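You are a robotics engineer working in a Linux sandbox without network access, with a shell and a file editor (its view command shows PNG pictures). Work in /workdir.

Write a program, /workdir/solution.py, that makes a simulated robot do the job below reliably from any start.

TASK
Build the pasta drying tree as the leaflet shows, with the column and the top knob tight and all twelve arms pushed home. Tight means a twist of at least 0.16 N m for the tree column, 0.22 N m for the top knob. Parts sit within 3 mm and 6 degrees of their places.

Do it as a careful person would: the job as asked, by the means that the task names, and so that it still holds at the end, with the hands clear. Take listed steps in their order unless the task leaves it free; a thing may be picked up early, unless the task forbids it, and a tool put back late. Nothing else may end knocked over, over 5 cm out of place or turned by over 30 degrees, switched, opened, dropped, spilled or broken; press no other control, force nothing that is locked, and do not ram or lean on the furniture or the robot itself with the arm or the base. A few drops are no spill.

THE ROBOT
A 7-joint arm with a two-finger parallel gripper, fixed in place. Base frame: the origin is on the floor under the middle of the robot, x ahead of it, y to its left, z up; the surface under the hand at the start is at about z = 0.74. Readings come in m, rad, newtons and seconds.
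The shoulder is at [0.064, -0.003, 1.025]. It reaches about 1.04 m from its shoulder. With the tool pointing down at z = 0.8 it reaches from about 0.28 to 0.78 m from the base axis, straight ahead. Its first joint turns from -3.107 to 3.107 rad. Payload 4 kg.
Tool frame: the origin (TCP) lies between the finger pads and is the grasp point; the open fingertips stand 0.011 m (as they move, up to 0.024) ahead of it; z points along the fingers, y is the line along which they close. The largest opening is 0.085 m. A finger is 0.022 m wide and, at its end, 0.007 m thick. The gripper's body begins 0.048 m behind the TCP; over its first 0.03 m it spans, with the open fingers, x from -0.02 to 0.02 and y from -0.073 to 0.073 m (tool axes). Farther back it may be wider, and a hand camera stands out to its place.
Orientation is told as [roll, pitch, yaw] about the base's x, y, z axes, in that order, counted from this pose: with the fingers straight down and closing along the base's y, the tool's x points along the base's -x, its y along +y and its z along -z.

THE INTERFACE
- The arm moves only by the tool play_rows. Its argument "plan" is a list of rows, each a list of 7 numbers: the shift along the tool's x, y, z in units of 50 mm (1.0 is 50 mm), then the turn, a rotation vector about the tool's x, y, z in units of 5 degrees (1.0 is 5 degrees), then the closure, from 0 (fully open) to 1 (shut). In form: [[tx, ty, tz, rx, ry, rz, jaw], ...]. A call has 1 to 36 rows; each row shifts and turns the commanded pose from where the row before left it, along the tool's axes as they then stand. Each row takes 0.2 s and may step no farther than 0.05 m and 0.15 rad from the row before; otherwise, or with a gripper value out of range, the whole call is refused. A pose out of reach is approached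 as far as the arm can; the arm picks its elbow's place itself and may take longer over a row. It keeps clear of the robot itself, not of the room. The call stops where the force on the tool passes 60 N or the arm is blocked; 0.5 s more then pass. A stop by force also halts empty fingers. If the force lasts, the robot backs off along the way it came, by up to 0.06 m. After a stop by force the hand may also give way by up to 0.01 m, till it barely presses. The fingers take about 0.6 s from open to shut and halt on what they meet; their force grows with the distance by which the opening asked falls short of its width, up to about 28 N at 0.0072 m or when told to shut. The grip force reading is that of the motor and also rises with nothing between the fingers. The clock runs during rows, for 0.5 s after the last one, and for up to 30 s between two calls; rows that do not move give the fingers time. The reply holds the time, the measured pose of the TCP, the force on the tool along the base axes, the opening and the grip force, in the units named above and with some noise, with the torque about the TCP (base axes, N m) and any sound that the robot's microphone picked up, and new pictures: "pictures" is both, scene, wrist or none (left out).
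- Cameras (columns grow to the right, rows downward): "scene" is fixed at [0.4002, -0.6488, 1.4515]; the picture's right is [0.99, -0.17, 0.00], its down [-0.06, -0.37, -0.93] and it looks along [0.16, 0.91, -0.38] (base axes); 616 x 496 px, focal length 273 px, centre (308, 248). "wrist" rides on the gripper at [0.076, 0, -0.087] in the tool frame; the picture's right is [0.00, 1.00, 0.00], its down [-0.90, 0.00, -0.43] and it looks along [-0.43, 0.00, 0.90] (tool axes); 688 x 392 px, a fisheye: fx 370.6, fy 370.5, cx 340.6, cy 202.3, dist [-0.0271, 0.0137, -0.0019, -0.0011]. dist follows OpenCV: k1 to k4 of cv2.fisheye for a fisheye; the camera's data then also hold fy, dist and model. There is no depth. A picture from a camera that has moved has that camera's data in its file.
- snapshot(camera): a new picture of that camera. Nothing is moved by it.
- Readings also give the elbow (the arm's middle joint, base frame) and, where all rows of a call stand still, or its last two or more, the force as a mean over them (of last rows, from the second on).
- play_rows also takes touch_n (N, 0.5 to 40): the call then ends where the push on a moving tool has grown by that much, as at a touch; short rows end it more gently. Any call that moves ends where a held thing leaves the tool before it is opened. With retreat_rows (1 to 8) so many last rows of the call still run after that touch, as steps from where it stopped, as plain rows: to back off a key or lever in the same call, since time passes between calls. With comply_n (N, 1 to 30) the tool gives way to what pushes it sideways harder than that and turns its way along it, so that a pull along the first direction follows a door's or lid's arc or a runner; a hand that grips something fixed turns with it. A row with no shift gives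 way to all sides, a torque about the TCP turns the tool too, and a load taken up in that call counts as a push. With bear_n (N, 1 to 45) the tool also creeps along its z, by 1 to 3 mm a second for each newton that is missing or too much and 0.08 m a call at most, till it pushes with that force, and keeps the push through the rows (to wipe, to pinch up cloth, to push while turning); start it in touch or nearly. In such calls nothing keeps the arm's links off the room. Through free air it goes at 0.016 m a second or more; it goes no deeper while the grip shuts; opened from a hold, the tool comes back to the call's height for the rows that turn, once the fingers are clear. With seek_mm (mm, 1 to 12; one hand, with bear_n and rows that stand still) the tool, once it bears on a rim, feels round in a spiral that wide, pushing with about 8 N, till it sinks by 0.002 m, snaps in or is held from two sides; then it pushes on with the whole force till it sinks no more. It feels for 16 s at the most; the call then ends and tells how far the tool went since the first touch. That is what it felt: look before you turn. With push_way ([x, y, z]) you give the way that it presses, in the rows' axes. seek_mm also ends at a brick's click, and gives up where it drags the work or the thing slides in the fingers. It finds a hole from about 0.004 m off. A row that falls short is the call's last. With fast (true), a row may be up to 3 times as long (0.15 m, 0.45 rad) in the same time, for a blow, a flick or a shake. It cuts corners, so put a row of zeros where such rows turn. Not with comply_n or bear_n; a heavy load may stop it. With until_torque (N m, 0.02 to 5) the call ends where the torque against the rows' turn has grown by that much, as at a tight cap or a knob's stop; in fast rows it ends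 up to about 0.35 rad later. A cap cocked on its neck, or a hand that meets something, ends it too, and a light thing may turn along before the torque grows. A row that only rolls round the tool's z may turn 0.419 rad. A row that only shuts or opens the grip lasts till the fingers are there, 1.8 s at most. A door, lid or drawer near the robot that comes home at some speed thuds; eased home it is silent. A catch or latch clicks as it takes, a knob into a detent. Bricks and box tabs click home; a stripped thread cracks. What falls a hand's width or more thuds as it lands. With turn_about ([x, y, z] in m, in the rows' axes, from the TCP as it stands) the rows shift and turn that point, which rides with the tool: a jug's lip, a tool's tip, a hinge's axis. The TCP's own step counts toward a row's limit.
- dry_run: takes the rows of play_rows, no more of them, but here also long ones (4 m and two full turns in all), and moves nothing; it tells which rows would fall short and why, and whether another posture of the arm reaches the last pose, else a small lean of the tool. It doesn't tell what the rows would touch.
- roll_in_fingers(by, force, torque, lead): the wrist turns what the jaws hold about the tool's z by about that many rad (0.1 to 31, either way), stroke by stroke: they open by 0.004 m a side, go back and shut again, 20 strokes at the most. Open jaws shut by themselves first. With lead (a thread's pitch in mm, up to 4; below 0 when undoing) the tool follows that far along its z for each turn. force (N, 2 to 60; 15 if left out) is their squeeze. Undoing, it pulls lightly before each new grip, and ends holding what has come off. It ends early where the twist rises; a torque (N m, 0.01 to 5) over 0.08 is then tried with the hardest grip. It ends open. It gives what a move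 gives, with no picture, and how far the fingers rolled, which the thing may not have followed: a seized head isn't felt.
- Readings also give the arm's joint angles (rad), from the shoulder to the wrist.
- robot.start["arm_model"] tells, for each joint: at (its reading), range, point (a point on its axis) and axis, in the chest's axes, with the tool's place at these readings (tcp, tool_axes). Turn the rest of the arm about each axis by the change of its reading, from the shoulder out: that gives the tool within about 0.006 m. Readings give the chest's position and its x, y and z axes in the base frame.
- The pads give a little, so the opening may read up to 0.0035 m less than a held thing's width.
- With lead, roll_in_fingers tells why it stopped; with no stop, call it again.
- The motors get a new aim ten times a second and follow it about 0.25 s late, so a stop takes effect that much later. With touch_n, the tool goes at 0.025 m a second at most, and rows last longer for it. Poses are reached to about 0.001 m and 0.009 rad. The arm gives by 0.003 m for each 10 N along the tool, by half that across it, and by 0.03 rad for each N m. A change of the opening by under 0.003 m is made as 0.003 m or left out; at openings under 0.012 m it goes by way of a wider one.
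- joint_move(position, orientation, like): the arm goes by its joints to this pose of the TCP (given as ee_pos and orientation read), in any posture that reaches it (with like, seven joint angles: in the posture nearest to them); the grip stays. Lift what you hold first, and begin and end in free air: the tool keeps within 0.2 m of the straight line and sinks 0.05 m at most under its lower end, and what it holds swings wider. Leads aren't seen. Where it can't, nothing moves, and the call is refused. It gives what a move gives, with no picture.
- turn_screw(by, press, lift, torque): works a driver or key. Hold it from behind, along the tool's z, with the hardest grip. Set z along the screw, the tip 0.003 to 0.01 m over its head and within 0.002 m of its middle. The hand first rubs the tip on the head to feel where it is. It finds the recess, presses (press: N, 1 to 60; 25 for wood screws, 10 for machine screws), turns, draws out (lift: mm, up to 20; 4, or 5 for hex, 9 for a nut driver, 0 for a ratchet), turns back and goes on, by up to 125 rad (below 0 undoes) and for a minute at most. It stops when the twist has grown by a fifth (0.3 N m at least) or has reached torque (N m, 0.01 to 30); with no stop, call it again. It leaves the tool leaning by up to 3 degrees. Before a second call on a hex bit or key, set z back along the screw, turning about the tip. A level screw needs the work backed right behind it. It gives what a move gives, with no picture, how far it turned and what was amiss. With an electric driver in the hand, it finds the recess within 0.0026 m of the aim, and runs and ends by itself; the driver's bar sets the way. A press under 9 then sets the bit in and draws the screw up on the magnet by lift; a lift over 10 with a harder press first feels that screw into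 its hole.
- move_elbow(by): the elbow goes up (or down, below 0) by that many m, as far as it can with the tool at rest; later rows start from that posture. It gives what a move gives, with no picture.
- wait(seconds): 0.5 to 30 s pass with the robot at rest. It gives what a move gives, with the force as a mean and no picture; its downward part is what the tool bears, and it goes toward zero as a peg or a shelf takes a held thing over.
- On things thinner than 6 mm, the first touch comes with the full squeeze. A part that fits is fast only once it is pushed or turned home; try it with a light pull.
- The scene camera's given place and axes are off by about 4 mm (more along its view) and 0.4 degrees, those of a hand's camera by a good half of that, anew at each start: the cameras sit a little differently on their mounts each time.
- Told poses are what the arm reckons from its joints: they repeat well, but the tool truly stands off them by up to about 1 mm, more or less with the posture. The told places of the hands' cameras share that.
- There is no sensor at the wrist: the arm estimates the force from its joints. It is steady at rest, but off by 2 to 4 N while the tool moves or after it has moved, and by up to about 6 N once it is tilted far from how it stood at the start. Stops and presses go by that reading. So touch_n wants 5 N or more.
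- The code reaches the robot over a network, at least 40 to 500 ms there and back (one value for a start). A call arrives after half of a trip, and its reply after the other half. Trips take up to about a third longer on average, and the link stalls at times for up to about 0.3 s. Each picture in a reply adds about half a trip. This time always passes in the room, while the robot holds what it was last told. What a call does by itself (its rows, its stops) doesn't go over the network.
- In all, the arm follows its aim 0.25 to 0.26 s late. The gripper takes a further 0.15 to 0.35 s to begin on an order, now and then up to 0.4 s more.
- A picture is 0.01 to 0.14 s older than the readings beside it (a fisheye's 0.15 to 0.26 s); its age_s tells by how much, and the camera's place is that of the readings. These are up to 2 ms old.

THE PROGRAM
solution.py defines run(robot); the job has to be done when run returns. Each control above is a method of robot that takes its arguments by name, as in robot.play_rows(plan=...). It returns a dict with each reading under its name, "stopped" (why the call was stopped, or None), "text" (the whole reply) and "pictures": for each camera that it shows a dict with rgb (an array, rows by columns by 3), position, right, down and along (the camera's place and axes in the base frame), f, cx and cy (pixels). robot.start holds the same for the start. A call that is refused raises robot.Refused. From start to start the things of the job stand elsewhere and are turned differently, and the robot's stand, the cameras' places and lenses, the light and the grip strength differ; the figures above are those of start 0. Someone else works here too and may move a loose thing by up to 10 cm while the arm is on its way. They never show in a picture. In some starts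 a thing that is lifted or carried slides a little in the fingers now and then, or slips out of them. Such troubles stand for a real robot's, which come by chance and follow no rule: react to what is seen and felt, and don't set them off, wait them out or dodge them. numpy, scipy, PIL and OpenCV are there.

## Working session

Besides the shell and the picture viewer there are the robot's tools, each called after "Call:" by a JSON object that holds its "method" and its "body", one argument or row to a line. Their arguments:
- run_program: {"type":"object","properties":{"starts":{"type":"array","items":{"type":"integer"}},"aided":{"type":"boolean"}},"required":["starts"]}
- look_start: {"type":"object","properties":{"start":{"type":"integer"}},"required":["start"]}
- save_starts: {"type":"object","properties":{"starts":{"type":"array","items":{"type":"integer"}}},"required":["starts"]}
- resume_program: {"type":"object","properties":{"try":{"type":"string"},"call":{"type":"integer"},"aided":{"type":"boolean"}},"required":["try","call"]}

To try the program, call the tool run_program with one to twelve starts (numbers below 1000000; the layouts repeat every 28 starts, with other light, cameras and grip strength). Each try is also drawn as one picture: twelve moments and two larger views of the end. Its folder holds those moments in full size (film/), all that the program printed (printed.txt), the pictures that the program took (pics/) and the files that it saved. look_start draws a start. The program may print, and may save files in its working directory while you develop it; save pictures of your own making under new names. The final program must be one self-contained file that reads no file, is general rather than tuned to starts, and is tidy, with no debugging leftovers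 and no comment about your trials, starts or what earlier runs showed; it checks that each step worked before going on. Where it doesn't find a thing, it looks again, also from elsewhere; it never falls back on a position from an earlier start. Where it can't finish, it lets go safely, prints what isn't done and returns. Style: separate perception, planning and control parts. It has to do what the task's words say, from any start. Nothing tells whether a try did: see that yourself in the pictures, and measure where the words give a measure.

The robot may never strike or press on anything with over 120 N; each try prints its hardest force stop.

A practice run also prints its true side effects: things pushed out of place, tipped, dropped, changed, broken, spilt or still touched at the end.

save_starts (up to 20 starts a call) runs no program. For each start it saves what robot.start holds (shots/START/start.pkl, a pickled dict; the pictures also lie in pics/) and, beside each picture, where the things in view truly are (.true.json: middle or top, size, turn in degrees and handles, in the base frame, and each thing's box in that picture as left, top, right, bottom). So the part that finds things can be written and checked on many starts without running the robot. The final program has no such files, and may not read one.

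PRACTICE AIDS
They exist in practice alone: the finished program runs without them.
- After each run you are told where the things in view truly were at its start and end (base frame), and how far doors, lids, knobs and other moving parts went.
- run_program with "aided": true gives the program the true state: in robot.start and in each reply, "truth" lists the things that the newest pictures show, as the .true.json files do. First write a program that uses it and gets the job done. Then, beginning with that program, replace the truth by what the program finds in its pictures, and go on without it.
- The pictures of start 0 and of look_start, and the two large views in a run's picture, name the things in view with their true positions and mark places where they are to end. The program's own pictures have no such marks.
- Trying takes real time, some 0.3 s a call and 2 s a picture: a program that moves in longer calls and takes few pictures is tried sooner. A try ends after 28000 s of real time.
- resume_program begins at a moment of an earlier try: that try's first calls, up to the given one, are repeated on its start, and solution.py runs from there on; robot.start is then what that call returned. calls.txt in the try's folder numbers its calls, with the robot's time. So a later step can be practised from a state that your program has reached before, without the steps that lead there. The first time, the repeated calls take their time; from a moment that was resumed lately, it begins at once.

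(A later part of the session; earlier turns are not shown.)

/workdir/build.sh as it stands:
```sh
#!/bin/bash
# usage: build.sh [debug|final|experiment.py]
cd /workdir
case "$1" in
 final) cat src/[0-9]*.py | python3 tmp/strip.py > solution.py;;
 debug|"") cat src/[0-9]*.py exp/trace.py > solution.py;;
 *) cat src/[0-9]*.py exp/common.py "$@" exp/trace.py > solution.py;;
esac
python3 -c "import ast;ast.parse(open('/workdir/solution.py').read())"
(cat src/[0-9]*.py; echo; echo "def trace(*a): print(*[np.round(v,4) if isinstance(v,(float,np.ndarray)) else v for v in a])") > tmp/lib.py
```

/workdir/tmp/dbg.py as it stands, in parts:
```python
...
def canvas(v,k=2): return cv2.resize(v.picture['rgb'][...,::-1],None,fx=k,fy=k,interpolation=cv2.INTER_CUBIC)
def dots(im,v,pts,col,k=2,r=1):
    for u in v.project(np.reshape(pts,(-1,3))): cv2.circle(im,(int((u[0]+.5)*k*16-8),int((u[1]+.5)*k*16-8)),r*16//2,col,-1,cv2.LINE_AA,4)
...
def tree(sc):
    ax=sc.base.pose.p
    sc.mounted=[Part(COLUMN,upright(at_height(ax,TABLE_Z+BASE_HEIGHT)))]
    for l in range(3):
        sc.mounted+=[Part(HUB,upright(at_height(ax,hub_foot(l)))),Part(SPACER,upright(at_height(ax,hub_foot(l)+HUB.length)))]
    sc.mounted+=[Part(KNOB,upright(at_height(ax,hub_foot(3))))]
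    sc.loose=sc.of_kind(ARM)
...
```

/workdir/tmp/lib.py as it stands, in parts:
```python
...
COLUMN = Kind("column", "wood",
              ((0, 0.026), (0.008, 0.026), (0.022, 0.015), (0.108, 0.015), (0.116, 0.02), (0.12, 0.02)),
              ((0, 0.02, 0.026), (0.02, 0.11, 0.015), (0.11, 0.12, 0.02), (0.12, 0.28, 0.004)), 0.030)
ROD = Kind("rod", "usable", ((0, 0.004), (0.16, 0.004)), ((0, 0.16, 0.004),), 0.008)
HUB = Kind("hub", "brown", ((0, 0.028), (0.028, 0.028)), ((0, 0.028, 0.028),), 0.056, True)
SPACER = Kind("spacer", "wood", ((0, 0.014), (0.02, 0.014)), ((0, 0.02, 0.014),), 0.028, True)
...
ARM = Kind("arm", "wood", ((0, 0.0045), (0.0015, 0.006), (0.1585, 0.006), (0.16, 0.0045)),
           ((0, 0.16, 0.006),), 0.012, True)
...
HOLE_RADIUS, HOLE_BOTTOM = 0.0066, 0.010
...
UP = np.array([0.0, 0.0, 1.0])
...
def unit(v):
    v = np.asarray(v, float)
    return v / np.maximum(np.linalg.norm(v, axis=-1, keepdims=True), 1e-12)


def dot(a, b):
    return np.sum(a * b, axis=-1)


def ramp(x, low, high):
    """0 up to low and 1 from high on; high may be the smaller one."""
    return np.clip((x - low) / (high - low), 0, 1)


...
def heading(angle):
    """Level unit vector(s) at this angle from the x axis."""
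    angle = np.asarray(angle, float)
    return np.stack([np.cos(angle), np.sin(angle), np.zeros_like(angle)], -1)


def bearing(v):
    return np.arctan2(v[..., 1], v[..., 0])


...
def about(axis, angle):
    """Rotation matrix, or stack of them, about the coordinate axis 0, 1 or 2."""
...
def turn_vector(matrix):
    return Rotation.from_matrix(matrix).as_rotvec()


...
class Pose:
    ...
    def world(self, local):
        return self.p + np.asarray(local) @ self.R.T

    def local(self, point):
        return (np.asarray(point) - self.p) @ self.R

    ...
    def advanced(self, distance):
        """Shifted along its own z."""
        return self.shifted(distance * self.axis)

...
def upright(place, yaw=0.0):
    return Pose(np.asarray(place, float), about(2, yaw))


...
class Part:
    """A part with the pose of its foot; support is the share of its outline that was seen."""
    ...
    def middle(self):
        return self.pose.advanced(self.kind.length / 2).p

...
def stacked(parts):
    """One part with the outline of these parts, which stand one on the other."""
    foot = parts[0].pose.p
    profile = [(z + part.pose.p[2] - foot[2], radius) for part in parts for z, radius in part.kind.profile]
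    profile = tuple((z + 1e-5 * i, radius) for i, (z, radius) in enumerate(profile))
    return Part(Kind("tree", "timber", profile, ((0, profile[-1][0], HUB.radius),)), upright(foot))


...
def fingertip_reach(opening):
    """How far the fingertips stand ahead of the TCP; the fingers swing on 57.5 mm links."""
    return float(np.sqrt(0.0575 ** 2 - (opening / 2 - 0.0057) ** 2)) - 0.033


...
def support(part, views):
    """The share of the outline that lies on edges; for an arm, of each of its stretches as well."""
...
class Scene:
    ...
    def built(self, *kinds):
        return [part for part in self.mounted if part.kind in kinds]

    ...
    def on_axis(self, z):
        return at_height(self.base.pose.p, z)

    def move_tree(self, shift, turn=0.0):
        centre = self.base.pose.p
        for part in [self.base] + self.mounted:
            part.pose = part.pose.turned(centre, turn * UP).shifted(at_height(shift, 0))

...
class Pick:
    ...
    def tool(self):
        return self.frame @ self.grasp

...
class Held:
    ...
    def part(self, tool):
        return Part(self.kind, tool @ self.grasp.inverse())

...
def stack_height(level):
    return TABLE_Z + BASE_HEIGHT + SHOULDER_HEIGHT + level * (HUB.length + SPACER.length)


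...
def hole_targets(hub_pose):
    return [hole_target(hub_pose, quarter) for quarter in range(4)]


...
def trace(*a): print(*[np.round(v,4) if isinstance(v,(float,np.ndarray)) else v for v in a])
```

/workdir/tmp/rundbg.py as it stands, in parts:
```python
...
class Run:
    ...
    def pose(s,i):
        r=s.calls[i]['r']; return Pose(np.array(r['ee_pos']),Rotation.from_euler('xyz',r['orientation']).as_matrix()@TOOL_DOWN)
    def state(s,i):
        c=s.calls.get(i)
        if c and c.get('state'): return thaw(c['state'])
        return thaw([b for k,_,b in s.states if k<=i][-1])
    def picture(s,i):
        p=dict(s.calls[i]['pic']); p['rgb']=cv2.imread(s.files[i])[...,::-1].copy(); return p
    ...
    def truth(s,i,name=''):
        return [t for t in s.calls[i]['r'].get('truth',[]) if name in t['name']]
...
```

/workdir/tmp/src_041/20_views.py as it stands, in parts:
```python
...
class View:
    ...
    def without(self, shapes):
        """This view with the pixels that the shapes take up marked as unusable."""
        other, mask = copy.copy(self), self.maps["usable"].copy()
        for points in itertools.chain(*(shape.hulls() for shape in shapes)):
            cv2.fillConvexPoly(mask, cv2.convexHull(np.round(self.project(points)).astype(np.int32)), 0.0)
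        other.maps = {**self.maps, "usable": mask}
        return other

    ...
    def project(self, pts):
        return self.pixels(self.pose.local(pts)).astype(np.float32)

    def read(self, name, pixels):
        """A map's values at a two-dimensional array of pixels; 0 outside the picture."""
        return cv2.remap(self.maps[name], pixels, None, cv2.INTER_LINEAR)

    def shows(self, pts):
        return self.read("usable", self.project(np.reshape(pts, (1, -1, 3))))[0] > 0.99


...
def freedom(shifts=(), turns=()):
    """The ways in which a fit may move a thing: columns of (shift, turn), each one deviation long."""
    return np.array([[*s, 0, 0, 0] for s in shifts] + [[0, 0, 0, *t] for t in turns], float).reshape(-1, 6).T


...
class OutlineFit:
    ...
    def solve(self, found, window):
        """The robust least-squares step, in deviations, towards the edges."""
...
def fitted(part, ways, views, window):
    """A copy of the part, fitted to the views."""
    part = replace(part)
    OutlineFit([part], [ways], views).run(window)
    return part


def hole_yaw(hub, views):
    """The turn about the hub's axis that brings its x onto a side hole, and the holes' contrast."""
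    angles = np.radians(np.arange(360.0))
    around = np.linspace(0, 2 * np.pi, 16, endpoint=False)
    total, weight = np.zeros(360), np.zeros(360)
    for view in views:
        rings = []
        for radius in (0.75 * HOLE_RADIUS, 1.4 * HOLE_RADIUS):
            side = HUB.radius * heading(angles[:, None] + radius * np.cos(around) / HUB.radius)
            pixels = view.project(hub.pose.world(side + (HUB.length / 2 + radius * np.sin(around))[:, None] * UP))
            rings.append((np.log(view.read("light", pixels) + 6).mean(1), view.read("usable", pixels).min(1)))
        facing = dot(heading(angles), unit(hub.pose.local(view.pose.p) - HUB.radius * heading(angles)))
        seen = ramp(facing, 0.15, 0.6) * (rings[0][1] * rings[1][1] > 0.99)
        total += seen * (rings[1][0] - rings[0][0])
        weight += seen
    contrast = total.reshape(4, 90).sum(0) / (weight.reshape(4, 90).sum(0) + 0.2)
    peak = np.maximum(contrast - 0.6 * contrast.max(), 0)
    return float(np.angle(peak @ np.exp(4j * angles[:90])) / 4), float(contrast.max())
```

```bash
cd /workdir && python3 - <<'EOF'
s=open('src/20_views.py').read()
i=s.index('def hole_yaw(hub, views):')
s=s[:i]+'''def anywhere(deviation):
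    return freedom(np.diag((deviation, deviation, 0.5 * deviation)))


def sighted(part, views, least, trust=0.9):
    """The level shift of an upright part that the views show, or None if none shows it near its place.

    A view from the side is only believed across its line of sight.
    """
    weights, pulls = [], []
    for view in views:
        found = fitted(part, anywhere(0.003), [view], 0.006)
        shift, sight = found.pose.p - part.pose.p, unit(part.middle - view.pose.p)
        trace("   sighted", part.kind.name, found.support, np.array([shift @ unit(np.cross(UP, sight)), shift @ sight, shift[2]]) * 1e3)
        if found.support >= least and np.linalg.norm(shift) < 0.008:
            across = unit(np.cross(UP, sight))
            onward = np.cross(across, UP)
            weights.append(np.outer(across, across) + sight[2] ** 8 * np.outer(onward, onward))
            pulls.append(weights[-1] @ (shift - sight * shift[2] / min(sight[2], -0.5)))
    return np.linalg.solve(sum(weights) + (1 / trust - 1) * np.eye(3), sum(pulls)) if weights else None


def in_fingers(part, tool, slide, pivot):
    """The ways in which a held part can slide and pivot between the pads, and sit aside with them."""
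    side, across, forward = tool.R.T
    turns = np.array([pivot * across, 0.005 * np.cross(across, part.pose.axis)])
    lever = part.middle - tool.advanced(0.015).p
    return np.c_[freedom([0.001 * across, slide * side, slide * forward]), np.c_[np.cross(turns, lever), turns].T]


def hole_contrast(hub, view, angles, rise=0.0, width=0.3):
    """How much darker it is just inside than just outside the rims of holes at these angles round a hub.

    Also returns how well the view shows each of these places.
    """
    around, rings = np.linspace(0, 2 * np.pi, 24, endpoint=False), []
    for radius in HOLE_RADIUS * np.array([1 - width, 1 + width]):
        side = HUB.radius * heading(angles[:, None] + np.arcsin(radius * np.cos(around) / HUB.radius))
        pixels = view.project(hub.pose.world(side + (HUB.length / 2 + rise + radius * np.sin(around))[:, None] * UP))
        rings.append((np.log(view.read("light", pixels) + 6), view.read("usable", pixels) > 0.99))
    shown = rings[0][1] & rings[1][1]
    contrast = (np.clip(rings[1][0] - rings[0][0], -0.6, 0.6) * shown).sum(1) / (shown.sum(1) + 1e-9)
    facing = dot(heading(angles), unit(hub.pose.local(view.pose.p) - HUB.radius * heading(angles)))
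    return contrast, ramp(facing, 0.15, 0.8) * ramp(shown.mean(1), 0.6, 1.0)


def summit(score):
    """Weights that pick out the top of a score."""
    return np.maximum(score - 0.8 * score.max(), 1e-12)


def hole_yaw(hub, views):
    """The turn about the hub's axis that brings its x onto a side hole, and the holes' contrast."""
    angles = np.radians(np.arange(0, 360, 0.5))
    total, weight = np.zeros(len(angles)), np.zeros(len(angles))
    for view in views:
        seen_there = fitted(hub, anywhere(0.0015), [view], 0.003)
        contrast, seen = hole_contrast(seen_there, view, angles, width=0.15)
        total, weight = total + seen * contrast, weight + seen
    contrast = total.reshape(4, -1).sum(0) / (weight.reshape(4, -1).sum(0) + 0.2)
    return float(np.angle(summit(contrast) @ np.exp(4j * angles[:len(contrast)])) / 4), float(contrast.max())


def hole_offset(hub, way, view):
    """By what turn round the hub and what rise the hole that faces this way is off its place, or None."""
    turns, rises = np.radians(np.arange(-12, 12.1, 0.5)), np.arange(-0.004, 0.0041, 0.0004)
    angles = bearing(way @ hub.pose.R) + turns
    contrast, seen = np.array([hole_contrast(hub, view, angles, rise, 0.12) for rise in rises]).transpose(1, 0, 2)
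    best = np.unravel_index(np.argmax(contrast * (seen > 0)), contrast.shape)
    trace("   hole", contrast[best], seen[best], np.degrees(turns[best[1]]), rises[best[0]] * 1e3)
    if contrast[best] < 0.2 or seen[best] < 0.4:
        return None
    weights = summit(contrast * (seen > 0))
    return np.average(turns, weights=weights.sum(0)), np.average(rises, weights=weights.sum(1))


'''
open('src/20_views.py','w').write(s)
EOF
./build.sh; cat > tmp/t_holes2.py <<'EOF'
import sys,time; sys.path.insert(0,'/workdir/tmp')
from rundbg import *
lib.trace=lambda *a:None
for name in sys.argv[1:]:
    r=Run(name); print(name)
    for i in r.pics:
        st=r.state(i)
        if not st or not st['scene'] or not st['scene'].built(HUB): continue
        sc=st['scene']; v=r.view(i); hubs=sc.built(HUB)
        if not v.shows(hubs[-1].middle)[0] and not v.shows(hubs[0].middle)[0]: continue
        if np.linalg.norm(v.pose.p-hubs[-1].middle)>.36: continue
        hid=sc.built(ARM)+([st['held'].part(r.pose(i))] if st['held'] else [])
        th=[t for t in r.truth(i,'hub') if t['centre'][2]>.85]; tb=r.truth(i,'base')
        if not tb: continue
        sc.move_tree(np.array(tb[0]['centre'])-sc.base.middle)
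        v=v.without(hid); tree=stacked(sc.built(COLUMN,HUB,SPACER))
        f=fitted(tree,anywhere(.003),[v],.006); sh=f.pose.p-tree.pose.p; sight=unit(tree.middle-v.pose.p)
        s=sighted(tree,[v],.45)
        out=f'{i} sup {f.support:.2f} acr {sh@unit(np.cross(UP,sight))*1e3:5.1f} alg {sh@sight*1e3:5.1f} z {sh[2]*1e3:5.1f} el {np.degrees(np.arcsin(-sight[2])):3.0f} '
        if s is None: print(out); continue
        sc.move_tree(s)
        for h in hubs:
            t=[t for t in th if abs(t['centre'][2]-h.middle[2])<.01]
            if not t: continue
            h.pose=upright(h.pose.p,np.radians(t[0]['yaw'])); y,c=hole_yaw(h,[v])
            way=max((x.pose.axis for x in hole_targets(h.pose)),key=lambda w:w@(v.pose.p-h.middle))
            o=hole_offset(h,way,v)
            out+=f'| y {np.degrees(y):5.1f} c {c:.2f} '+(f'h {np.degrees(o[0]):5.1f} {o[1]*1e3:4.1f} ' if o else 'h  none      ')
        print(out)
EOF
time python3 tmp/t_holes2.py 041_start2 041_start3
```

```text
041_start2
130 sup 0.84 acr  -0.4 alg   3.0 z  -0.9 el  42 | y   0.5 c 0.44 h   1.6  1.4 
147 sup 0.94 acr  -0.6 alg   2.9 z  -0.4 el  41 | y   0.5 c 0.48 h   0.9  1.7 
167 sup 0.97 acr  -0.7 alg   3.2 z  -1.0 el  47 | y   0.6 c 0.42 h   1.0  1.3 | y   0.6 c 0.46 h   0.4  1.2 
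175 sup 0.94 acr  -0.5 alg   1.8 z  -1.3 el  66 | y -28.0 c 0.00 h  none      | y -28.0 c 0.00 h  none      
187 sup 0.94 acr  -0.4 alg   2.7 z  -1.1 el  51 | y   0.5 c 0.40 h   0.8  1.5 | y  -0.2 c 0.39 h  -0.5  1.1 
197 sup 0.73 acr  -0.5 alg   1.9 z  -1.5 el  70 | y   0.2 c 0.14 h  none      | y  -0.3 c 0.17 h  none      
224 sup 0.78 acr  -0.0 alg   2.1 z  -1.2 el  62 | y   0.2 c 0.27 h  none      | y  -0.3 c 0.25 h  -0.5  0.6 | y  -0.2 c 0.33 h  none      
233 sup 0.93 acr   0.2 alg   2.4 z  -1.5 el  63 | y -28.0 c 0.00 h  none      | y -28.0 c 0.00 h  none      | y   0.1 c 0.31 h   0.3  0.4 
239 sup 0.87 acr   0.2 alg   2.3 z  -1.0 el  54 | y -40.2 c 0.01 h  none      | y  -0.5 c 0.31 h  -0.9  1.1 | y  -0.2 c 0.36 h   0.0  0.8 
241 sup 0.92 acr  -0.5 alg   3.1 z  -1.1 el  44 | y   0.7 c 0.36 h   0.5  1.6 | y  -0.7 c 0.37 h  -1.4  1.5 | y  -0.3 c 0.44 h  -0.8  0.7 
243 sup 0.86 acr   0.1 alg   0.7 z  -0.8 el  54 | y   0.2 c 0.29 h   1.6  1.3 | y   1.2 c 0.23 h   2.1  2.4 | y   0.6 c 0.31 h   0.5  1.6 
251 sup 0.68 acr   0.6 alg   2.5 z  -1.7 el  65 | y -28.0 c 0.00 h  none      | y   0.4 c 0.20 h  none      | y  -0.8 c 0.27 h  -0.8  0.5 
352 sup 0.92 acr  -0.4 alg  -0.6 z  -0.1 el  50 | y   2.0 c 0.32 h   1.2  1.0 | y   5.2 c 0.29 h   0.8  0.9 | y  -1.2 c 0.21 h  none      
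409 sup 0.89 acr  -0.4 alg   2.8 z  -1.0 el  44 | y   0.8 c 0.38 h   1.4  1.1 | y   0.1 c 0.38 h   0.1  1.4 | y  -0.4 c 0.40 h  -2.4  1.5 
411 sup 0.84 acr   0.1 alg   0.4 z  -0.5 el  54 | y  -0.3 c 0.29 h   0.9  0.9 | y   1.7 c 0.25 h   1.5  0.6 | y  -0.5 c 0.38 h   1.3  1.4 
421 sup 0.82 acr  -0.2 alg   0.6 z  -0.6 el  38 | y   1.4 c 0.36 h   1.0  1.2 | y  -0.8 c 0.45 h   0.3  1.1 | y  -3.2 c 0.11 h  none      
430 sup 0.92 acr  -0.3 alg  -0.3 z   0.7 el  41 | y -30.6 c 0.01 h  none      | y -28.0 c 0.00 h  none      | y -28.0 c 0.00 h  none      
440 sup 0.88 acr  -0.3 alg   2.8 z  -0.7 el  39 | y  -0.2 c 0.39 h  -0.6  2.0 | y   0.5 c 0.44 h   0.0  1.1 | y -40.1 c 0.02 h  none      
455 sup 0.66 acr   0.4 alg  -0.5 z   0.3 el  76 | y -28.0 c 0.00 h  none      | y  11.2 c 0.00 h  none      | y  -1.5 c 0.02 h  none      
457 sup 0.70 acr  -0.3 alg   1.3 z  -1.1 el  71 | y  12.9 c 0.00 h  none      | y   0.4 c 0.11 h  none      | y  -0.1 c 0.16 h  none      
459 sup 0.94 acr  -0.9 alg   1.2 z  -0.4 el  58 | y  -1.1 c 0.24 h  -0.6 -0.8 | y  -0.9 c 0.14 h  none      | y  -0.6 c 0.23 h  none      
473 sup 0.86 acr  -0.7 alg   2.9 z  -0.8 el  39 | y   0.6 c 0.41 h   1.3  1.6 | y  -0.1 c 0.50 h  -0.3  1.3 | y  -1.8 c 0.17 h  none      
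482 sup 0.92 acr  -1.1 alg   0.2 z   1.3 el  36 | y -36.0 c 0.00 h  none      | y  -0.1 c 0.40 h  none      | y -28.0 c 0.00 h  none      
492 sup 0.88 acr   1.1 alg   0.3 z  -0.6 el  38 | y  -1.1 c 0.40 h  -0.6  0.7 | y  -0.1 c 0.34 h  none      | y  44.2 c 0.02 h  none      
514 sup 0.97 acr   1.1 alg  -0.5 z   0.1 el  41 | y -32.7 c 0.01 h  none      | y -28.0 c 0.00 h  none      | y -28.0 c 0.00 h  none      
526 sup 0.83 acr   0.6 alg   1.8 z   0.3 el  39 | y   0.5 c 0.43 h  -1.1  1.9 | y   2.2 c 0.29 h  none      | y  41.0 c 0.01 h  none      
535 sup 0.94 acr   0.3 alg   0.9 z   0.9 el  28 | y -28.0 c 0.00 h  none      | y -28.0 c 0.00 h  none      | y -28.0 c 0.00 h  none      
545 sup 0.89 acr  -0.5 alg   1.5 z  -1.0 el  47 | y -33.6 c 0.01 h  none      | y  -1.8 c 0.17 h  none      | y   0.1 c 0.41 h  -0.4  0.8 
555 sup 0.96 acr   0.2 alg  -1.2 z   0.6 el  48 | y -28.0 c 0.00 h  none      | y -28.0 c 0.00 h  none      | y -28.0 c 0.00 h  none      
565 sup 0.75 acr   0.4 alg   2.0 z  -0.5 el  47 | y -42.5 c 0.00 h  none      | y  -7.2 c 0.07 h  none      | y  -0.2 c 0.50 h   0.1  0.6 
574 sup 0.79 acr   1.0 alg  -0.1 z   0.3 el  47 | y -28.0 c 0.00 h  none      | y -28.0 c 0.00 h  none      | y -28.0 c 0.00 h  none      
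585 sup 0.85 acr  -0.6 alg   2.5 z  -1.2 el  47 | y -40.2 c 0.01 h  none      | y -28.0 c 0.00 h  none      | y  -0.7 c 0.46 h  -0.0  0.7 
595 sup 0.94 acr  -1.3 alg  -0.2 z   0.7 el  50 | y -28.0 c 0.00 h  none      | y -28.0 c 0.00 h  none      | y -28.0 c 0.00 h  none      
605 sup 0.91 acr  -0.8 alg   1.8 z  -0.2 el  47 | y  35.4 c 0.00 h  none      | y -28.0 c 0.00 h  none      | y  -0.0 c 0.48 h  -0.2  1.3 
624 sup 0.78 acr  -1.0 alg   2.6 z  -1.4 el  54 | y -42.5 c 0.00 h  none      | y  30.0 c 0.00 h  none      | y  -2.2 c 0.06 h  none      
636 sup 0.80 acr  -0.1 alg   0.1 z  -0.5 el  48 | y  32.6 c 0.00 h  none      | y -28.0 c 0.00 h  none      | y -40.6 c 0.01 h  none      
646 sup 0.80 acr  -0.7 alg   2.5 z  -1.8 el  54 | y -28.0 c 0.00 h  none      | y -28.0 c 0.00 h  none      | y  -0.2 c 0.18 h  none      
661 sup 0.49 acr   0.4 alg   2.0 z  -0.7 el  54 | y -28.0 c 0.00 h  none      | y -28.0 c 0.00 h  none      | y -28.0 c 0.00 h  none      
671 sup 0.70 acr   0.4 alg   1.6 z  -1.4 el  53 | y -31.6 c 0.01 h  none      | y -28.0 c 0.00 h  none      | y  -1.2 c 0.04 h  none      
683 sup 0.80 acr   0.4 alg  -0.9 z   0.2 el  54 | y -28.0 c 0.00 h  none      | y -28.0 c 0.00 h  none      | y -28.0 c 0.00 h  none      
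694 sup 0.73 acr   0.5 alg   3.0 z  -1.7 el  54 | y  33.5 c 0.01 h  none      | y  33.0 c 0.00 h  none      | y -28.0 c 0.00 h  none      
706 sup 0.60 acr   1.3 alg   0.6 z  -1.1 el  52 | y  29.5 c 0.00 h  none      | y -28.0 c 0.00 h  none      | y -28.0 c 0.00 h  none      
041_start3
84 sup 0.76 acr  -0.4 alg   2.3 z  -0.2 el  37 | y   0.5 c 0.51 h   1.2  0.8 
98 sup 0.94 acr  -0.3 alg   1.5 z  -0.2 el  41 | y  -0.1 c 0.47 h   0.8  1.1 
108 sup 0.00 acr   0.0 alg   0.0 z   0.0 el  87 
141 sup 0.75 acr  -0.9 alg   1.9 z  -1.9 el  77 | y -28.0 c 0.00 h  none      | y  -0.5 c 0.03 h  none      
150 sup 0.87 acr   0.6 alg   1.4 z  -1.1 el  65 | y -28.0 c 0.00 h  none      | y -28.0 c 0.00 h  none      
156 sup 0.86 acr   0.2 alg   1.2 z  -0.4 el  51 | y   0.9 c 0.41 h  -0.1  0.7 | y   0.7 c 0.38 h   0.5  0.9 
164 sup 0.72 acr   0.4 alg   1.3 z  -1.1 el  65 | y -28.0 c 0.00 h  none      | y -28.0 c 0.00 h  none      
170 sup 0.89 acr   0.6 alg   0.8 z  -0.1 el  52 | y   1.1 c 0.36 h   0.3  0.2 | y   0.9 c 0.36 h   0.9  0.4 | y   0.8 c 0.49 h   0.6  1.2 
178 sup 0.89 acr   0.6 alg   1.8 z  -1.2 el  64 | y -28.0 c 0.00 h  none      | y -28.0 c 0.00 h  none      | y   0.2 c 0.28 h  none      
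185 sup 0.90 acr   0.6 alg   1.9 z  -1.1 el  54 | y -12.9 c 0.02 h  none      | y  -0.4 c 0.30 h  -0.6  0.5 | y   0.2 c 0.36 h  -0.3  0.8 
187 sup 0.97 acr   0.3 alg   2.1 z  -0.9 el  45 | y   0.4 c 0.39 h  -0.1  0.8 | y  -0.7 c 0.37 h  -0.7  0.8 | y   0.3 c 0.41 h  -0.8  1.1 
189 sup 0.77 acr   0.4 alg   1.1 z  -0.7 el  67 | y   0.4 c 0.18 h  none      | y  -0.1 c 0.12 h  none      | y   1.5 c 0.21 h  none      
198 sup 0.95 acr   0.3 alg   1.8 z  -0.3 el  46 | y   1.0 c 0.38 h   0.3  0.0 | y   0.4 c 0.38 h   1.2  0.8 | y   0.3 c 0.50 h   0.3  0.9 
200 sup 0.95 acr   0.3 alg   2.2 z  -0.6 el  46 | y   0.9 c 0.37 h  -0.9 -0.0 | y   0.1 c 0.40 h   0.3  0.9 | y  -0.3 c 0.48 h  -0.1  1.0 
209 sup 0.95 acr   0.3 alg   2.1 z  -0.5 el  46 | y   1.0 c 0.39 h   0.2  0.1 | y  -0.3 c 0.38 h  -0.8  1.5 | y   0.1 c 0.45 h   1.0  1.0 
211 sup 0.94 acr   0.3 alg   2.6 z  -0.8 el  47 | y  -0.1 c 0.34 h  none      | y   0.5 c 0.39 h   0.3  1.4 | y   0.3 c 0.50 h   0.5  1.0 
220 sup 0.94 acr   0.5 alg   2.2 z  -0.5 el  47 | y   0.6 c 0.41 h   0.1  0.1 | y  -0.5 c 0.40 h  -0.3  1.3 | y   0.5 c 0.47 h   0.2  1.0 
222 sup 0.87 acr  -0.1 alg   2.5 z  -1.2 el  56 | y   0.3 c 0.24 h  none      | y  -0.1 c 0.30 h   0.7  0.9 | y  -0.5 c 0.37 h  -0.2  1.2 
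230 sup 0.70 acr   0.8 alg   1.0 z  -0.9 el  71 | y  -0.9 c 0.01 h  none      | y   1.2 c 0.08 h  none      | y   0.1 c 0.22 h  none      
328 sup 0.68 acr   0.5 alg   0.7 z  -0.5 el  67 | y  -1.2 c 0.12 h  none      | y   1.6 c 0.14 h  none      | y  -0.2 c 0.25 h  none      
330 sup 0.96 acr   0.3 alg   0.6 z  -0.3 el  50 | y   0.6 c 0.34 h  -0.1  0.2 | y  -0.4 c 0.32 h  -0.5  1.4 | y   1.5 c 0.29 h   0.2  1.8 
383 sup 0.89 acr   0.3 alg   2.9 z  -1.2 el  45 | y   0.1 c 0.33 h  -1.7 -0.1 | y  -0.8 c 0.43 h  -0.5  1.4 | y  -0.7 c 0.42 h  -1.4  1.4 
385 sup 0.89 acr   0.0 alg   2.4 z  -0.9 el  45 | y  -0.2 c 0.40 h  -1.3  0.4 | y  -0.6 c 0.39 h  -0.5  1.6 | y  -0.6 c 0.42 h  -1.2  1.6 
395 sup 0.88 acr   0.7 alg   2.2 z  -0.9 el  40 | y   0.4 c 0.38 h  -0.7  0.6 | y  -0.2 c 0.50 h  -0.0  1.6 | y   0.8 c 0.14 h  none      
real	0m23.140s
user	0m15.546s
sys	0m0.320s
```

```bash
cd /workdir && cat tmp/t_cal2.py | head -50; python3 - <<'EOF'
import sys; sys.path.insert(0,'/workdir/tmp')
from rundbg import *
ims=[]
for name in ('041_start0','041_start1','041_start2','041_start3'):
    r=Run(name); st=r.state(r.states[0][0]+2); m=st['camera'].mount
    print(name,m.p*1e3,np.degrees(turn_vector(m.R)),r.calls[r.pics[3]]['r']['width'],{k:v for k,v in r.calls[r.pics[0]]['pic'].items() if k in('f','fy','cx','cy')})
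    med=np.median([r.picture(i)['rgb'] for i in r.pics[:12]],0).astype(np.uint8)
    ims.append(cv2.resize(med[230:392,130:550,::-1],None,fx=1.7,fy=1.7,interpolation=cv2.INTER_CUBIC))
cv2.imwrite('tmp/a.png',np.vstack([np.hstack(ims[:2]),np.hstack(ims[2:])]))
EOF
```

```text
import sys,time; sys.path.insert(0,'/workdir/tmp')
from dbg import *
res={}
ims=[]
for s in range(7):
    cam,vs,th,d=cal(s)
    tb=np.array([t['centre'] for t in th if 'base' in t['name']][0])
    views=[v for v in vs if v.tag[0] in (0.36,0.22)]
    p=Part(BASE,upright(at_height(tb,TABLE_Z)))
    f=OutlineFit([p],[sliding(0.01)],views,True); f.run(0.008)
    for v in views:
        e=find_edges(p,v,0); a=np.abs(wrap(bearing(e.points-p.pose.p)-bearing(v.pose.p-p.pose.p)))
        res.setdefault((v.tag[0],v.tag[2]),[]).append(np.c_[a,e.offset,e.strength])
    if s in (0,3):
        for v in views[7:10]:
            im=canvas(v,1); dots(im,v,find_edges(p,v,0).points[::4],(0,0,255),1,2); ims.append(im)
for k,r in res.items():
    r=np.vstack(r); r=r[r[:,2]>.5]; b=np.digitize(r[:,0],np.radians(np.arange(20,180,20)))
    print(k,np.round([np.median(r[b==i,1]) if (b==i).any() else np.nan for i in range(9)],2))
mont(ims,3,'/workdir/tmp/a.png',0.9)
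041_start0 [ 0.0634 -1.4728  7.2641] [-0.1658 -0.0461  0.3102] 0.0853 {'f': 370.6, 'cx': 340.6, 'cy': 202.3, 'fy': 370.5}
041_start1 [ 0.5709  0.1782 -1.9442] [ 0.0472  0.1002 -0.1142] 0.0853 {'f': 370.6, 'cx': 340.6, 'cy': 202.3, 'fy': 370.5}
041_start2 [-0.9173 -1.4984  2.8693] [0.0079 0.0401 0.0897] 0.0853 {'f': 370.6, 'cx': 340.6, 'cy': 202.3, 'fy': 370.5}
041_start3 [-1.0261  2.2338  3.9038] [0.045  0.2226 0.1036] 0.0851 {'f': 370.6, 'cx': 340.6, 'cy': 202.3, 'fy': 370.5}
```

View /workdir/tmp/a.png

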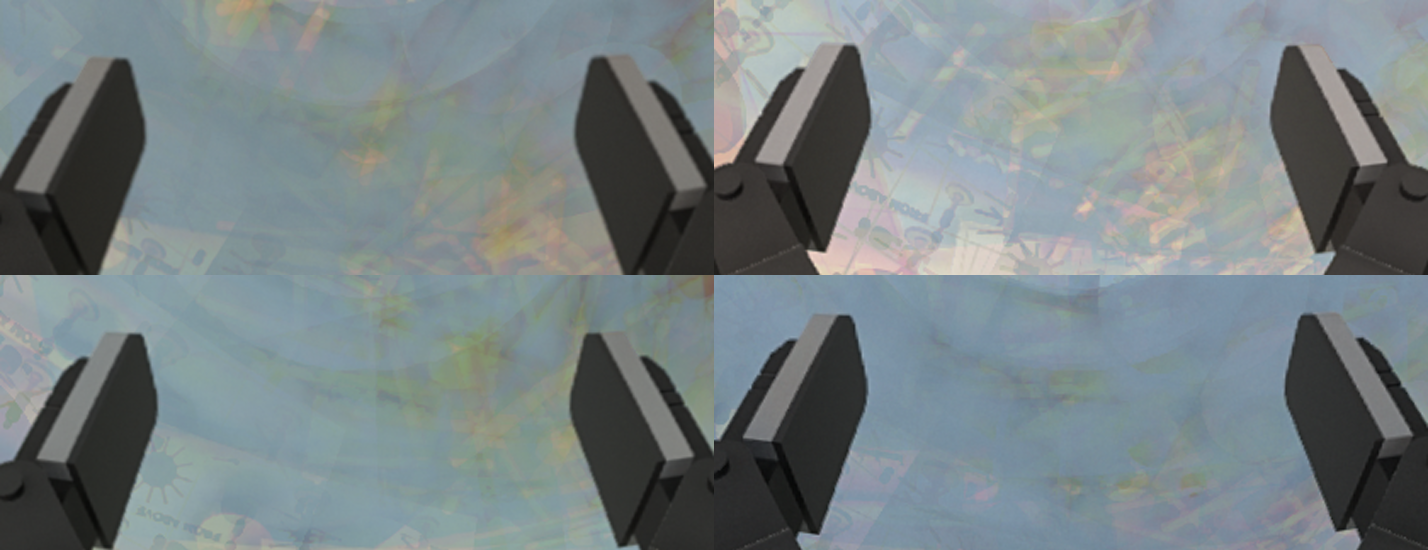

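```bash
cd /workdir && python3 - <<'EOF'
import sys; sys.path.insert(0,'/workdir/tmp')
from rundbg import *
ims=[]
for name in ('041_start0','041_start1','041_start2','041_start3'):
    r=Run(name); st=r.state(r.states[0][0]+2); i=r.pics[3]; v=r.view(i,st['camera']); tool=r.pose(i)
    if name[-1]=='0': print('told cam in tool',tool.local(v.told.p),tool.R.T@v.told.R)
    med=np.median([r.picture(i)['rgb'] for i in r.pics[:12]],0).astype(np.uint8); v.picture['rgb']=med
    k=6; im=canvas(v,k); tip=fingertip_reach(.0853)
    for s in (-1,1):
        for a,b in (((-.011,0,0),(.011,0,0)),((-.011,0,0),(-.011,0,-.037)),((.011,0,0),(.011,0,-.037)),((.011,0,0),(.011,.007,0))):
            dots(im,v,tool.world((np.linspace(a,b,12)+(0,.04265,tip))*(1,s,1)),(0,0,255),k,3)
    ims.append(np.hstack([im[245*k:345*k,165*k:225*k],im[245*k:345*k,455*k:515*k]]))
cv2.imwrite('tmp/a.png',np.vstack([np.hstack(ims[:2]),np.hstack(ims[2:])]))
EOF
```

```text
told cam in tool [ 0.0753  0.0005 -0.0873] [[ 0.0003 -0.9025 -0.4309]
 [ 1.      0.0006 -0.0003]
 [ 0.0006 -0.4308  0.9024]]
```

View /workdir/tmp/a.png

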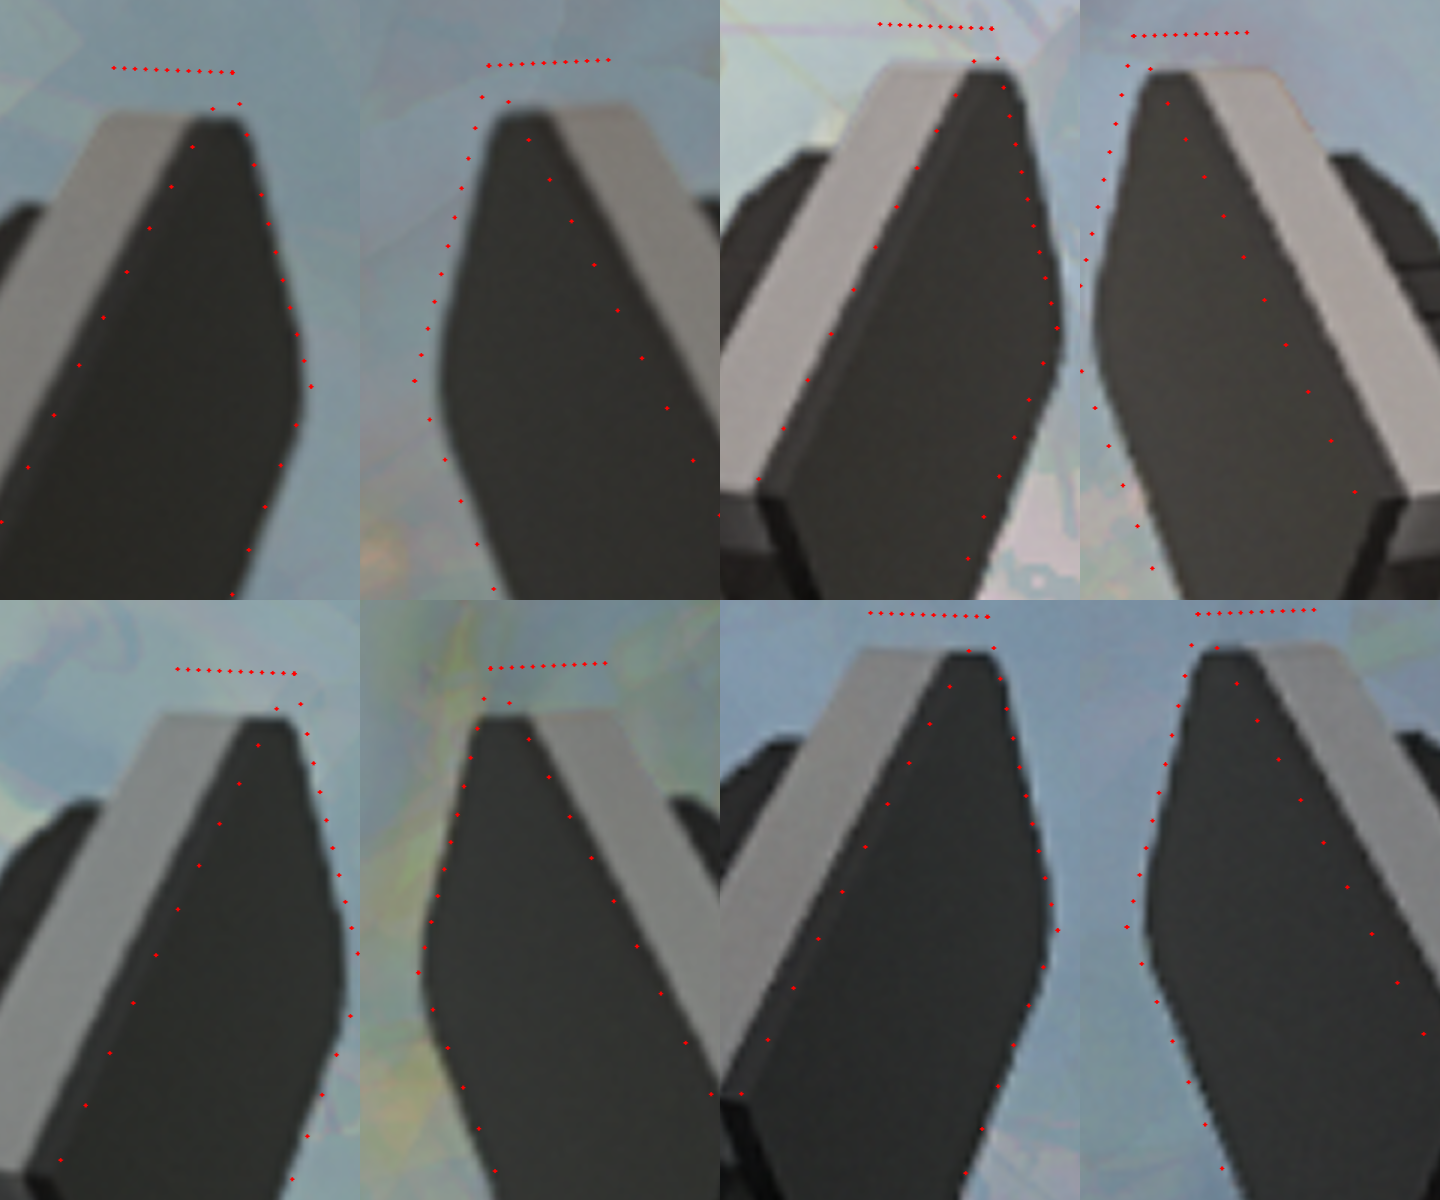

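```bash
cd /workdir && cat > tmp/t_held2.py <<'EOF'
import sys; sys.path.insert(0,'/workdir/tmp')
from rundbg import *
lib.trace=lambda *a:None
for name in sys.argv[1:]:
    r=Run(name); 
    c=np.array([r.pose(i).local(r.calls[i]['pic']['position']) for i in r.pics]); print(name,'cam in tool',c.mean(0)*1e3,c.std(0)*1e3)
    tr=open(r.dir+'/trace.txt').read().split('\n')
    for i in r.pics:
        st=r.state(i)
        if not st or not st['held'] or st['held'].kind is ARM: continue
        h=st['held']; tool=r.pose(i); part=h.part(tool); v=r.view(i); sc=st['scene']
        f=fitted(part,in_fingers(part,tool,0.001,0.01),[v],0.004)
        lat=tool.R[:,1]; on=np.cross(lat,UP); on*=np.sign(on@tool.R[:,0]); B=np.array([on,lat,UP])
        ts=[t for t in r.truth(i) if h.kind.name in t['name'].split()[-1] and np.linalg.norm(t['centre']-part.middle)<.02]
        d=B@(np.array(ts[0]['centre'])-part.middle)*1e3 if ts else None
        tb=r.truth(i,'base'); e=B@(np.array(tb[0]['centre'])-sc.base.middle)*1e3 if tb else None
        rod=Part(ROD,upright(sc.on_axis(stack_height(0)))); 
        s=sighted(rod,[v.without([part]+sc.built(HUB,SPACER))],.4) if sc.mounted else None
        # where the part went on
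        j=i
        while not (r.calls[j]['r']['width']>r.calls[i]['r']['width']+.005): j+=1
        went=B@(h.part(r.pose(j-1)).pose.p-sc.base.middle)*1e3
        print(i,f'{h.kind.name:7s} sup {support(part,[v]):.2f} {f.support:.2f} fit',(B@(f.pose.p-part.pose.p)*1e3).round(1),'true',None if d is None else d.round(1),'tree err',None if e is None else e[:2].round(1),'rod',None if s is None else (B@s*1e3)[:2].round(1),'went',went[:2].round(1))
EOF
python3 tmp/t_held2.py 040_start0 041_start0 041_start1 041_start2 041_start3 2>&1 | cut -c1-170
```

```text
040_start0 cam in tool [ 75.5694   0.1931 -87.2837] [0.3287 0.3825 0.2037]
Traceback (most recent call last):
  File "/workdir/tmp/t_held2.py", line 9, in <module>
    st=r.state(i)
  File "/workdir/tmp/rundbg.py", line 29, in state
    return thaw([b for k,_,b in s.states if k<=i][-1])
                ~~~~~~~~~~~~~~~~~~~~~~~~~~~~~~~~~^^^^
IndexError: list index out of range
```

```bash
cd /workdir && python3 - <<'EOF'
import sys; sys.path.insert(0,'/workdir/tmp')
from rundbg import *
r=Run('041_start2')
for i in r.pics[:8]+[421,440,473,492,526,545,565,585,605,624,646,671,694]:
    p=r.calls[i]['pic']; t=r.pose(i); R=np.array([p[n] for n in ('right','down','along')]).T
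    print(i,t.local(p['position'])*1e3,(turn_vector(t.R.T@R@(about(1,-0.4454)@about(2,np.pi/2)).T)*1e3).round(1),p.get('age_s'),(r.pose(i).local(r.pose(i-1).p)*1e3).round(1),r.calls[i]['r']['orientation'],r.calls[i]['r']['ee_pos'],p['position'])
EOF
python3 tmp/t_held2.py 041_start0 041_start1 041_start2 041_start3 2>&1 | cut -c1-170
```

```text
3 [ 75.1885  -0.4412 -87.1506] [ 0.9 -0.4  0.4] 0.18 [-0.1 -0.2  0.3] [0.0, -0.002, 0.695] [0.451, -0.3505, 1.0884] [ 0.3934 -0.3991  1.1754]
5 [ 75.6982  -0.356  -87.5009] [ 0.5 -0.4 -0.1] 0.177 [-0.2  0.   0. ] [0.002, 0.0, 0.993] [0.5367, -0.2206, 1.0879] [ 0.4958 -0.2843  1.1754]
7 [ 75.8712  -0.6746 -87.2034] [ 1.9 -0.9 -0.5] 0.176 [-0.2  0.1  0.1] [0.004, 0.0, 1.281] [0.5807, -0.0721, 1.088] [ 0.56   -0.1451  1.1752]
9 [ 75.7604  -0.5546 -87.3967] [0.6 0.1 0.8] 0.189 [-0.3 -0.   0.1] [-0.002, 0.004, 1.583] [0.5796, 0.0833, 1.0874] [0.5809 0.0079 1.1751]
11 [ 76.2747  -0.5035 -87.2956] [ 2.  -0.5  0.1] 0.168 [-0.2  0.   0.1] [0.0, 0.004, 1.883] [0.531, 0.231, 1.0881] [0.5548 0.1589 1.1757]
13 [ 76.257   -0.5371 -87.2477] [1.  0.2 0.5] 0.194 [-0.   0.   0.1] [0.0, 0.002, 2.182] [0.4431, 0.359, 1.0887] [0.4872 0.297  1.1761]
15 [ 76.1494  -0.298  -87.1521] [2.1 0.6 0.4] 0.18 [-0.1 -0.1  0.2] [-0.005, -0.002, 2.475] [0.3221, 0.4558, 1.0892] [0.382  0.4085 1.1762]
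17 [ 75.3969  -0.5613 -87.1523] [ 1.  -1.1 -0.7] 0.189 [ 0.3 -0.1  0. ] [0.004, 0.002, 0.401] [0.331, -0.4487, 1.0871] [ 0.2621 -0.4789  1.1744]
421 [ 75.5957  -0.3419 -87.3079] [ 1.4  1.3 -0.2] 0.176 [0.  0.1 0.2] [0.004, -0.497, 2.597] [0.4364, -0.0437, 0.9942] [ 0.5292 -0.0991  1.0349]
440 [ 75.4747  -0.6313 -87.1357] [ 1.5 -1.4 -1.1] 0.168 [ 0.1 -0.1  0. ] [0.009, -0.497, 1.026] [0.2692, -0.0846, 0.9946] [ 0.2145 -0.1776  1.0352]
473 [ 75.5114  -0.3799 -87.2702] [ 1.6 -0.1  0.6] 0.174 [0.1 0.1 0.2] [0.002, -0.498, 1.0] [0.3978, -0.1622, 0.9941] [ 0.3399 -0.2534  1.0347]
492 [ 75.4968   0.5476 -86.93  ] [-0.7  1.3  0.7] 0.183 [ 0.1 -0.1 -0. ] [-0.002, -0.499, -2.112] [0.4468, -0.0796, 0.9947] [0.503  0.0125 1.0349]
526 [ 75.228   -0.0018 -87.1075] [-2.1 -1.5  1.1] 0.196 [-0.   0.  -0.1] [0.005, -0.497, -0.573] [0.3585, 0.0049, 0.9945] [0.2678 0.0629 1.0352]
545 [ 76.004    0.0424 -87.6319] [1.8 2.9 0.2] 0.191 [-0.1 -0.1  0. ] [-0.003, -0.496, 3.114] [0.4031, -0.162, 1.0423] [ 0.5116 -0.1653  1.0832]
565 [ 75.5434   0.4794 -86.8914] [-0.4  1.5  1.7] 0.197 [-0.1 -0.2  0.2] [-0.007, -0.504, -1.607] [0.285, -0.0337, 1.0432] [0.29   0.0743 1.0828]
585 [ 75.8104  -0.3968 -87.1377] [ 2.1 -0.4  0.5] 0.185 [ 0.   0.1 -0.1] [0.0, -0.503, 1.545] [0.4315, -0.1327, 1.0418] [ 0.4291 -0.2411  1.0816]
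605 [ 75.371   -0.3705 -87.2196] [-1.  -0.1  0. ] 0.183 [ 0.   0.1 -0.1] [-0.007, -0.501, 0.005] [0.3106, -0.1584, 1.0421] [ 0.2026 -0.1587  1.0824]
624 [ 75.3095  -0.0776 -87.1244] [ 1.5 -1.6  0.7] 0.181 [ 0.1  0.1 -0.3] [-0.002, -0.494, 0.482] [0.3525, -0.1714, 1.0902] [ 0.2571 -0.2212  1.1312]
646 [ 75.9778  -0.4567 -87.1934] [ 1.8  0.9 -0.7] 0.193 [-0.2  0.1 -0. ] [0.004, -0.499, 2.053] [0.3139, -0.1588, 1.0904] [ 0.3649 -0.2545  1.1306]
671 [ 75.8128   0.4968 -87.366 ] [0.2 2.5 0. ] 0.167 [-0.  -0.1  0. ] [0.004, -0.503, -2.677] [0.3652, 0.0064, 1.0894] [0.4623 0.0549 1.1294]
694 [ 75.2692   0.5706 -87.1808] [-0.3  0.9  0.8] 0.183 [ 0.1 -0.2 -0. ] [0.004, -0.503, -1.045] [0.2685, -0.0804, 1.0906] [0.2145 0.0131 1.1307]
041_start0 cam in tool [ 75.5082   0.187  -87.2676] [0.3598 0.3425 0.2165]
38 column  sup 0.67 0.88 fit [ 1.4 -0.2  0.8] true None tree err [ 0.4 -1.3] rod None went [-0.2 -0.1]
78 hub     sup 0.40 0.86 fit [-1.1 -0.4 -1. ] true [-0.  -1.3 -0.9] tree err [ 0.8 -0.7] rod [0.3 0.6] went [1.6 1.3]
93 spacer  sup 0.87 0.99 fit [-0.6 -0.  -0.4] true [-0.2 -0.8 -0.7] tree err [ 0.8 -1.6] rod [-1.  -0.2] went [ 1.7 -0.7]
132 hub     sup 0.62 1.00 fit [ 0.8  0.3 -1.3] true [ 0.6  0.8 -0.3] tree err [-1.1  1.7] rod None went [-1.2  0.4]
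149 spacer  sup 0.98 1.00 fit [-1.   0.3 -0.5] true [-0.9  0.8  0.2] tree err [0.1 1.3] rod [-2.5  0.6] went [1.3 0.9]
169 hub     sup 0.39 0.49 fit [-0.5  0.3  0.6] true [-0.6  0.8  0.1] tree err [0.8 0.2] rod [ 0.7 -0.5] went [ 0.5 -0.9]
183 spacer  sup 0.63 1.00 fit [-0.4  0.2  0.8] true [-0.6  0.8  0.5] tree err [0.3 0.8] rod [ 0.6 -0. ] went [0.8 1.4]
212 knob    sup 0.31 0.74 fit [-1.2  0.2  0.6] true None tree err [-0.7  0.5] rod None went [ 0.9 -0.6]
041_start1 cam in tool [ 75.7772   0.1956 -87.3152] [0.375  0.4099 0.1838]
43 column  sup 0.69 0.91 fit [1.1 0.4 1. ] true None tree err [-0.4  0. ] rod None went [-0.3  0.1]
100 hub     sup 0.25 0.52 fit [-1.5  0.2 -0.7] true [ 1.4 -0.3 -0.1] tree err [0.2 1.4] rod [1.4 1. ] went [-0.7  0.8]
114 spacer  sup 1.00 0.99 fit [-0.4 -0.  -0.5] true [ 2.   0.  -0.4] tree err [0.6 1.1] rod [0.5 0.7] went [-0.3  0.8]
151 hub     sup 0.46 0.76 fit [-0.8  0.  -1.5] true [ 2.4 -0.4 -0.7] tree err [-0.4  0.5] rod [0.1 1.1] went [-2.   0.9]
168 spacer  sup 0.74 1.00 fit [-0.9  1.3 -0.4] true [ 0.6 -0.  -0.2] tree err [ 1.  -0.1] rod [0.7 1.2] went [1.5 1. ]
182 hub     sup 0.36 0.44 fit [-0.8  0.6  0. ] true [-0.   0.4 -0.2] tree err [-1.  -1.3] rod [-0.2 -0.5] went [-0.2 -0.6]
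196 spacer  sup 0.76 1.00 fit [-0.7  1.1 -0.2] true [ 0.8 -0.2  0.1] tree err [ 0.7 -1.1] rod [1.1 1.4] went [ 0.8 -1.4]
291 knob    sup 0.59 0.72 fit [-0.9  1.2 -0.3] true None tree err [ 0.6 -1.4] rod None went [ 1.2 -1.6]
041_start2 cam in tool [ 75.6916  -0.1517 -87.2436] [0.358  0.3641 0.185 ]
41 column  sup 0.50 0.82 fit [1.9 0.8 0.2] true None tree err [-0.2 -0.7] rod None went [-1.5 -1.2]
124 hub     sup 0.12 0.54 fit [-1.1 -0.3  0.6] true [ 0.8  0.1 -0. ] tree err [0.1 0. ] rod [ 0.  -0.1] went [-0.7  0.1]
138 spacer  sup 0.97 1.00 fit [-0.4 -0.1 -0.1] true [ 2.8  0.2 -0.7] tree err [0.4 0.2] rod [-0.2  0.2] went [-2.7  0.6]
155 hub     sup 0.11 0.52 fit [-1.3 -0.3  0.7] true [ 0.3  0.5 -0.2] tree err [1.4 0.6] rod [-2.7  0.4] went [1.3 0.9]
175 spacer  sup 0.99 1.00 fit [-0.7 -0.3 -0.1] true [ 1.5  0.1 -0. ] tree err [2.6 0.5] rod [-0.9  0.2] went [0.5 0.5]
197 hub     sup 0.29 0.71 fit [-1.8 -0.3 -0.3] true [-0.3  0.2  0.1] tree err [2.9 0. ] rod [-0.8 -0.1] went [2.4 0.9]
233 spacer  sup 0.66 1.00 fit [-0.9 -0.5  0.4] true [1.2 0.5 0.1] tree err [ 2.3 -0.3] rod [-1.8 -0.3] went [ 0.9 -0.7]
251 knob    sup 0.74 0.87 fit [-1.   0.1  0.2] true None tree err [0.3 0.7] rod [0.2 0.8] went [-0.2 -0.1]
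041_start3 cam in tool [ 75.8446   0.1502 -87.3773] [0.4371 0.481  0.2983]
37 column  sup 0.64 0.84 fit [ 0.9 -0.1  1.3] true None tree err [-0.1 -0. ] rod None went [-0.8  0. ]
78 hub     sup 0.32 0.60 fit [-1.6 -0.7 -1.2] true [ 2.2 -0.2 -0.6] tree err [0.  0.2] rod [1.2 0. ] went [-0.7 -0.6]
92 spacer  sup 0.90 0.90 fit [-0.7 -0.   0.2] true [1.5 0.3 0. ] tree err [ 1.6 -0.1] rod [ 0.4 -0.3] went [ 0.3 -0.1]
108 hub     sup 0.05 1.00 fit [ 3.3  0.7 -1.3] true [3.3 0.3 0.6] tree err [-1.2 -0.6] rod None went [-4.4  0.7]
150 spacer  sup 1.00 1.00 fit [-0.5  0.1  0.1] true [ 1.9 -0.1 -0.1] tree err [-0.6 -0.6] rod [-0.5 -0.2] went [-1.6 -0.5]
164 hub     sup 0.11 0.47 fit [-0.4 -0.4  1. ] true [ 0.7 -0.2 -0.4] tree err [ 0.7 -0.3] rod [ 0.2 -0. ] went [0.4 0.2]
178 spacer  sup 1.00 1.00 fit [-0.5  0.4 -0.1] true [2.2 0.  0.3] tree err [ 0.9 -0. ] rod [0.2 0.4] went [-0.1  1. ]
230 knob    sup 0.82 0.90 fit [-1.1 -0.1 -1. ] true None tree err [ 0.2 -0.7] rod None went [-0.5  0.5]
```

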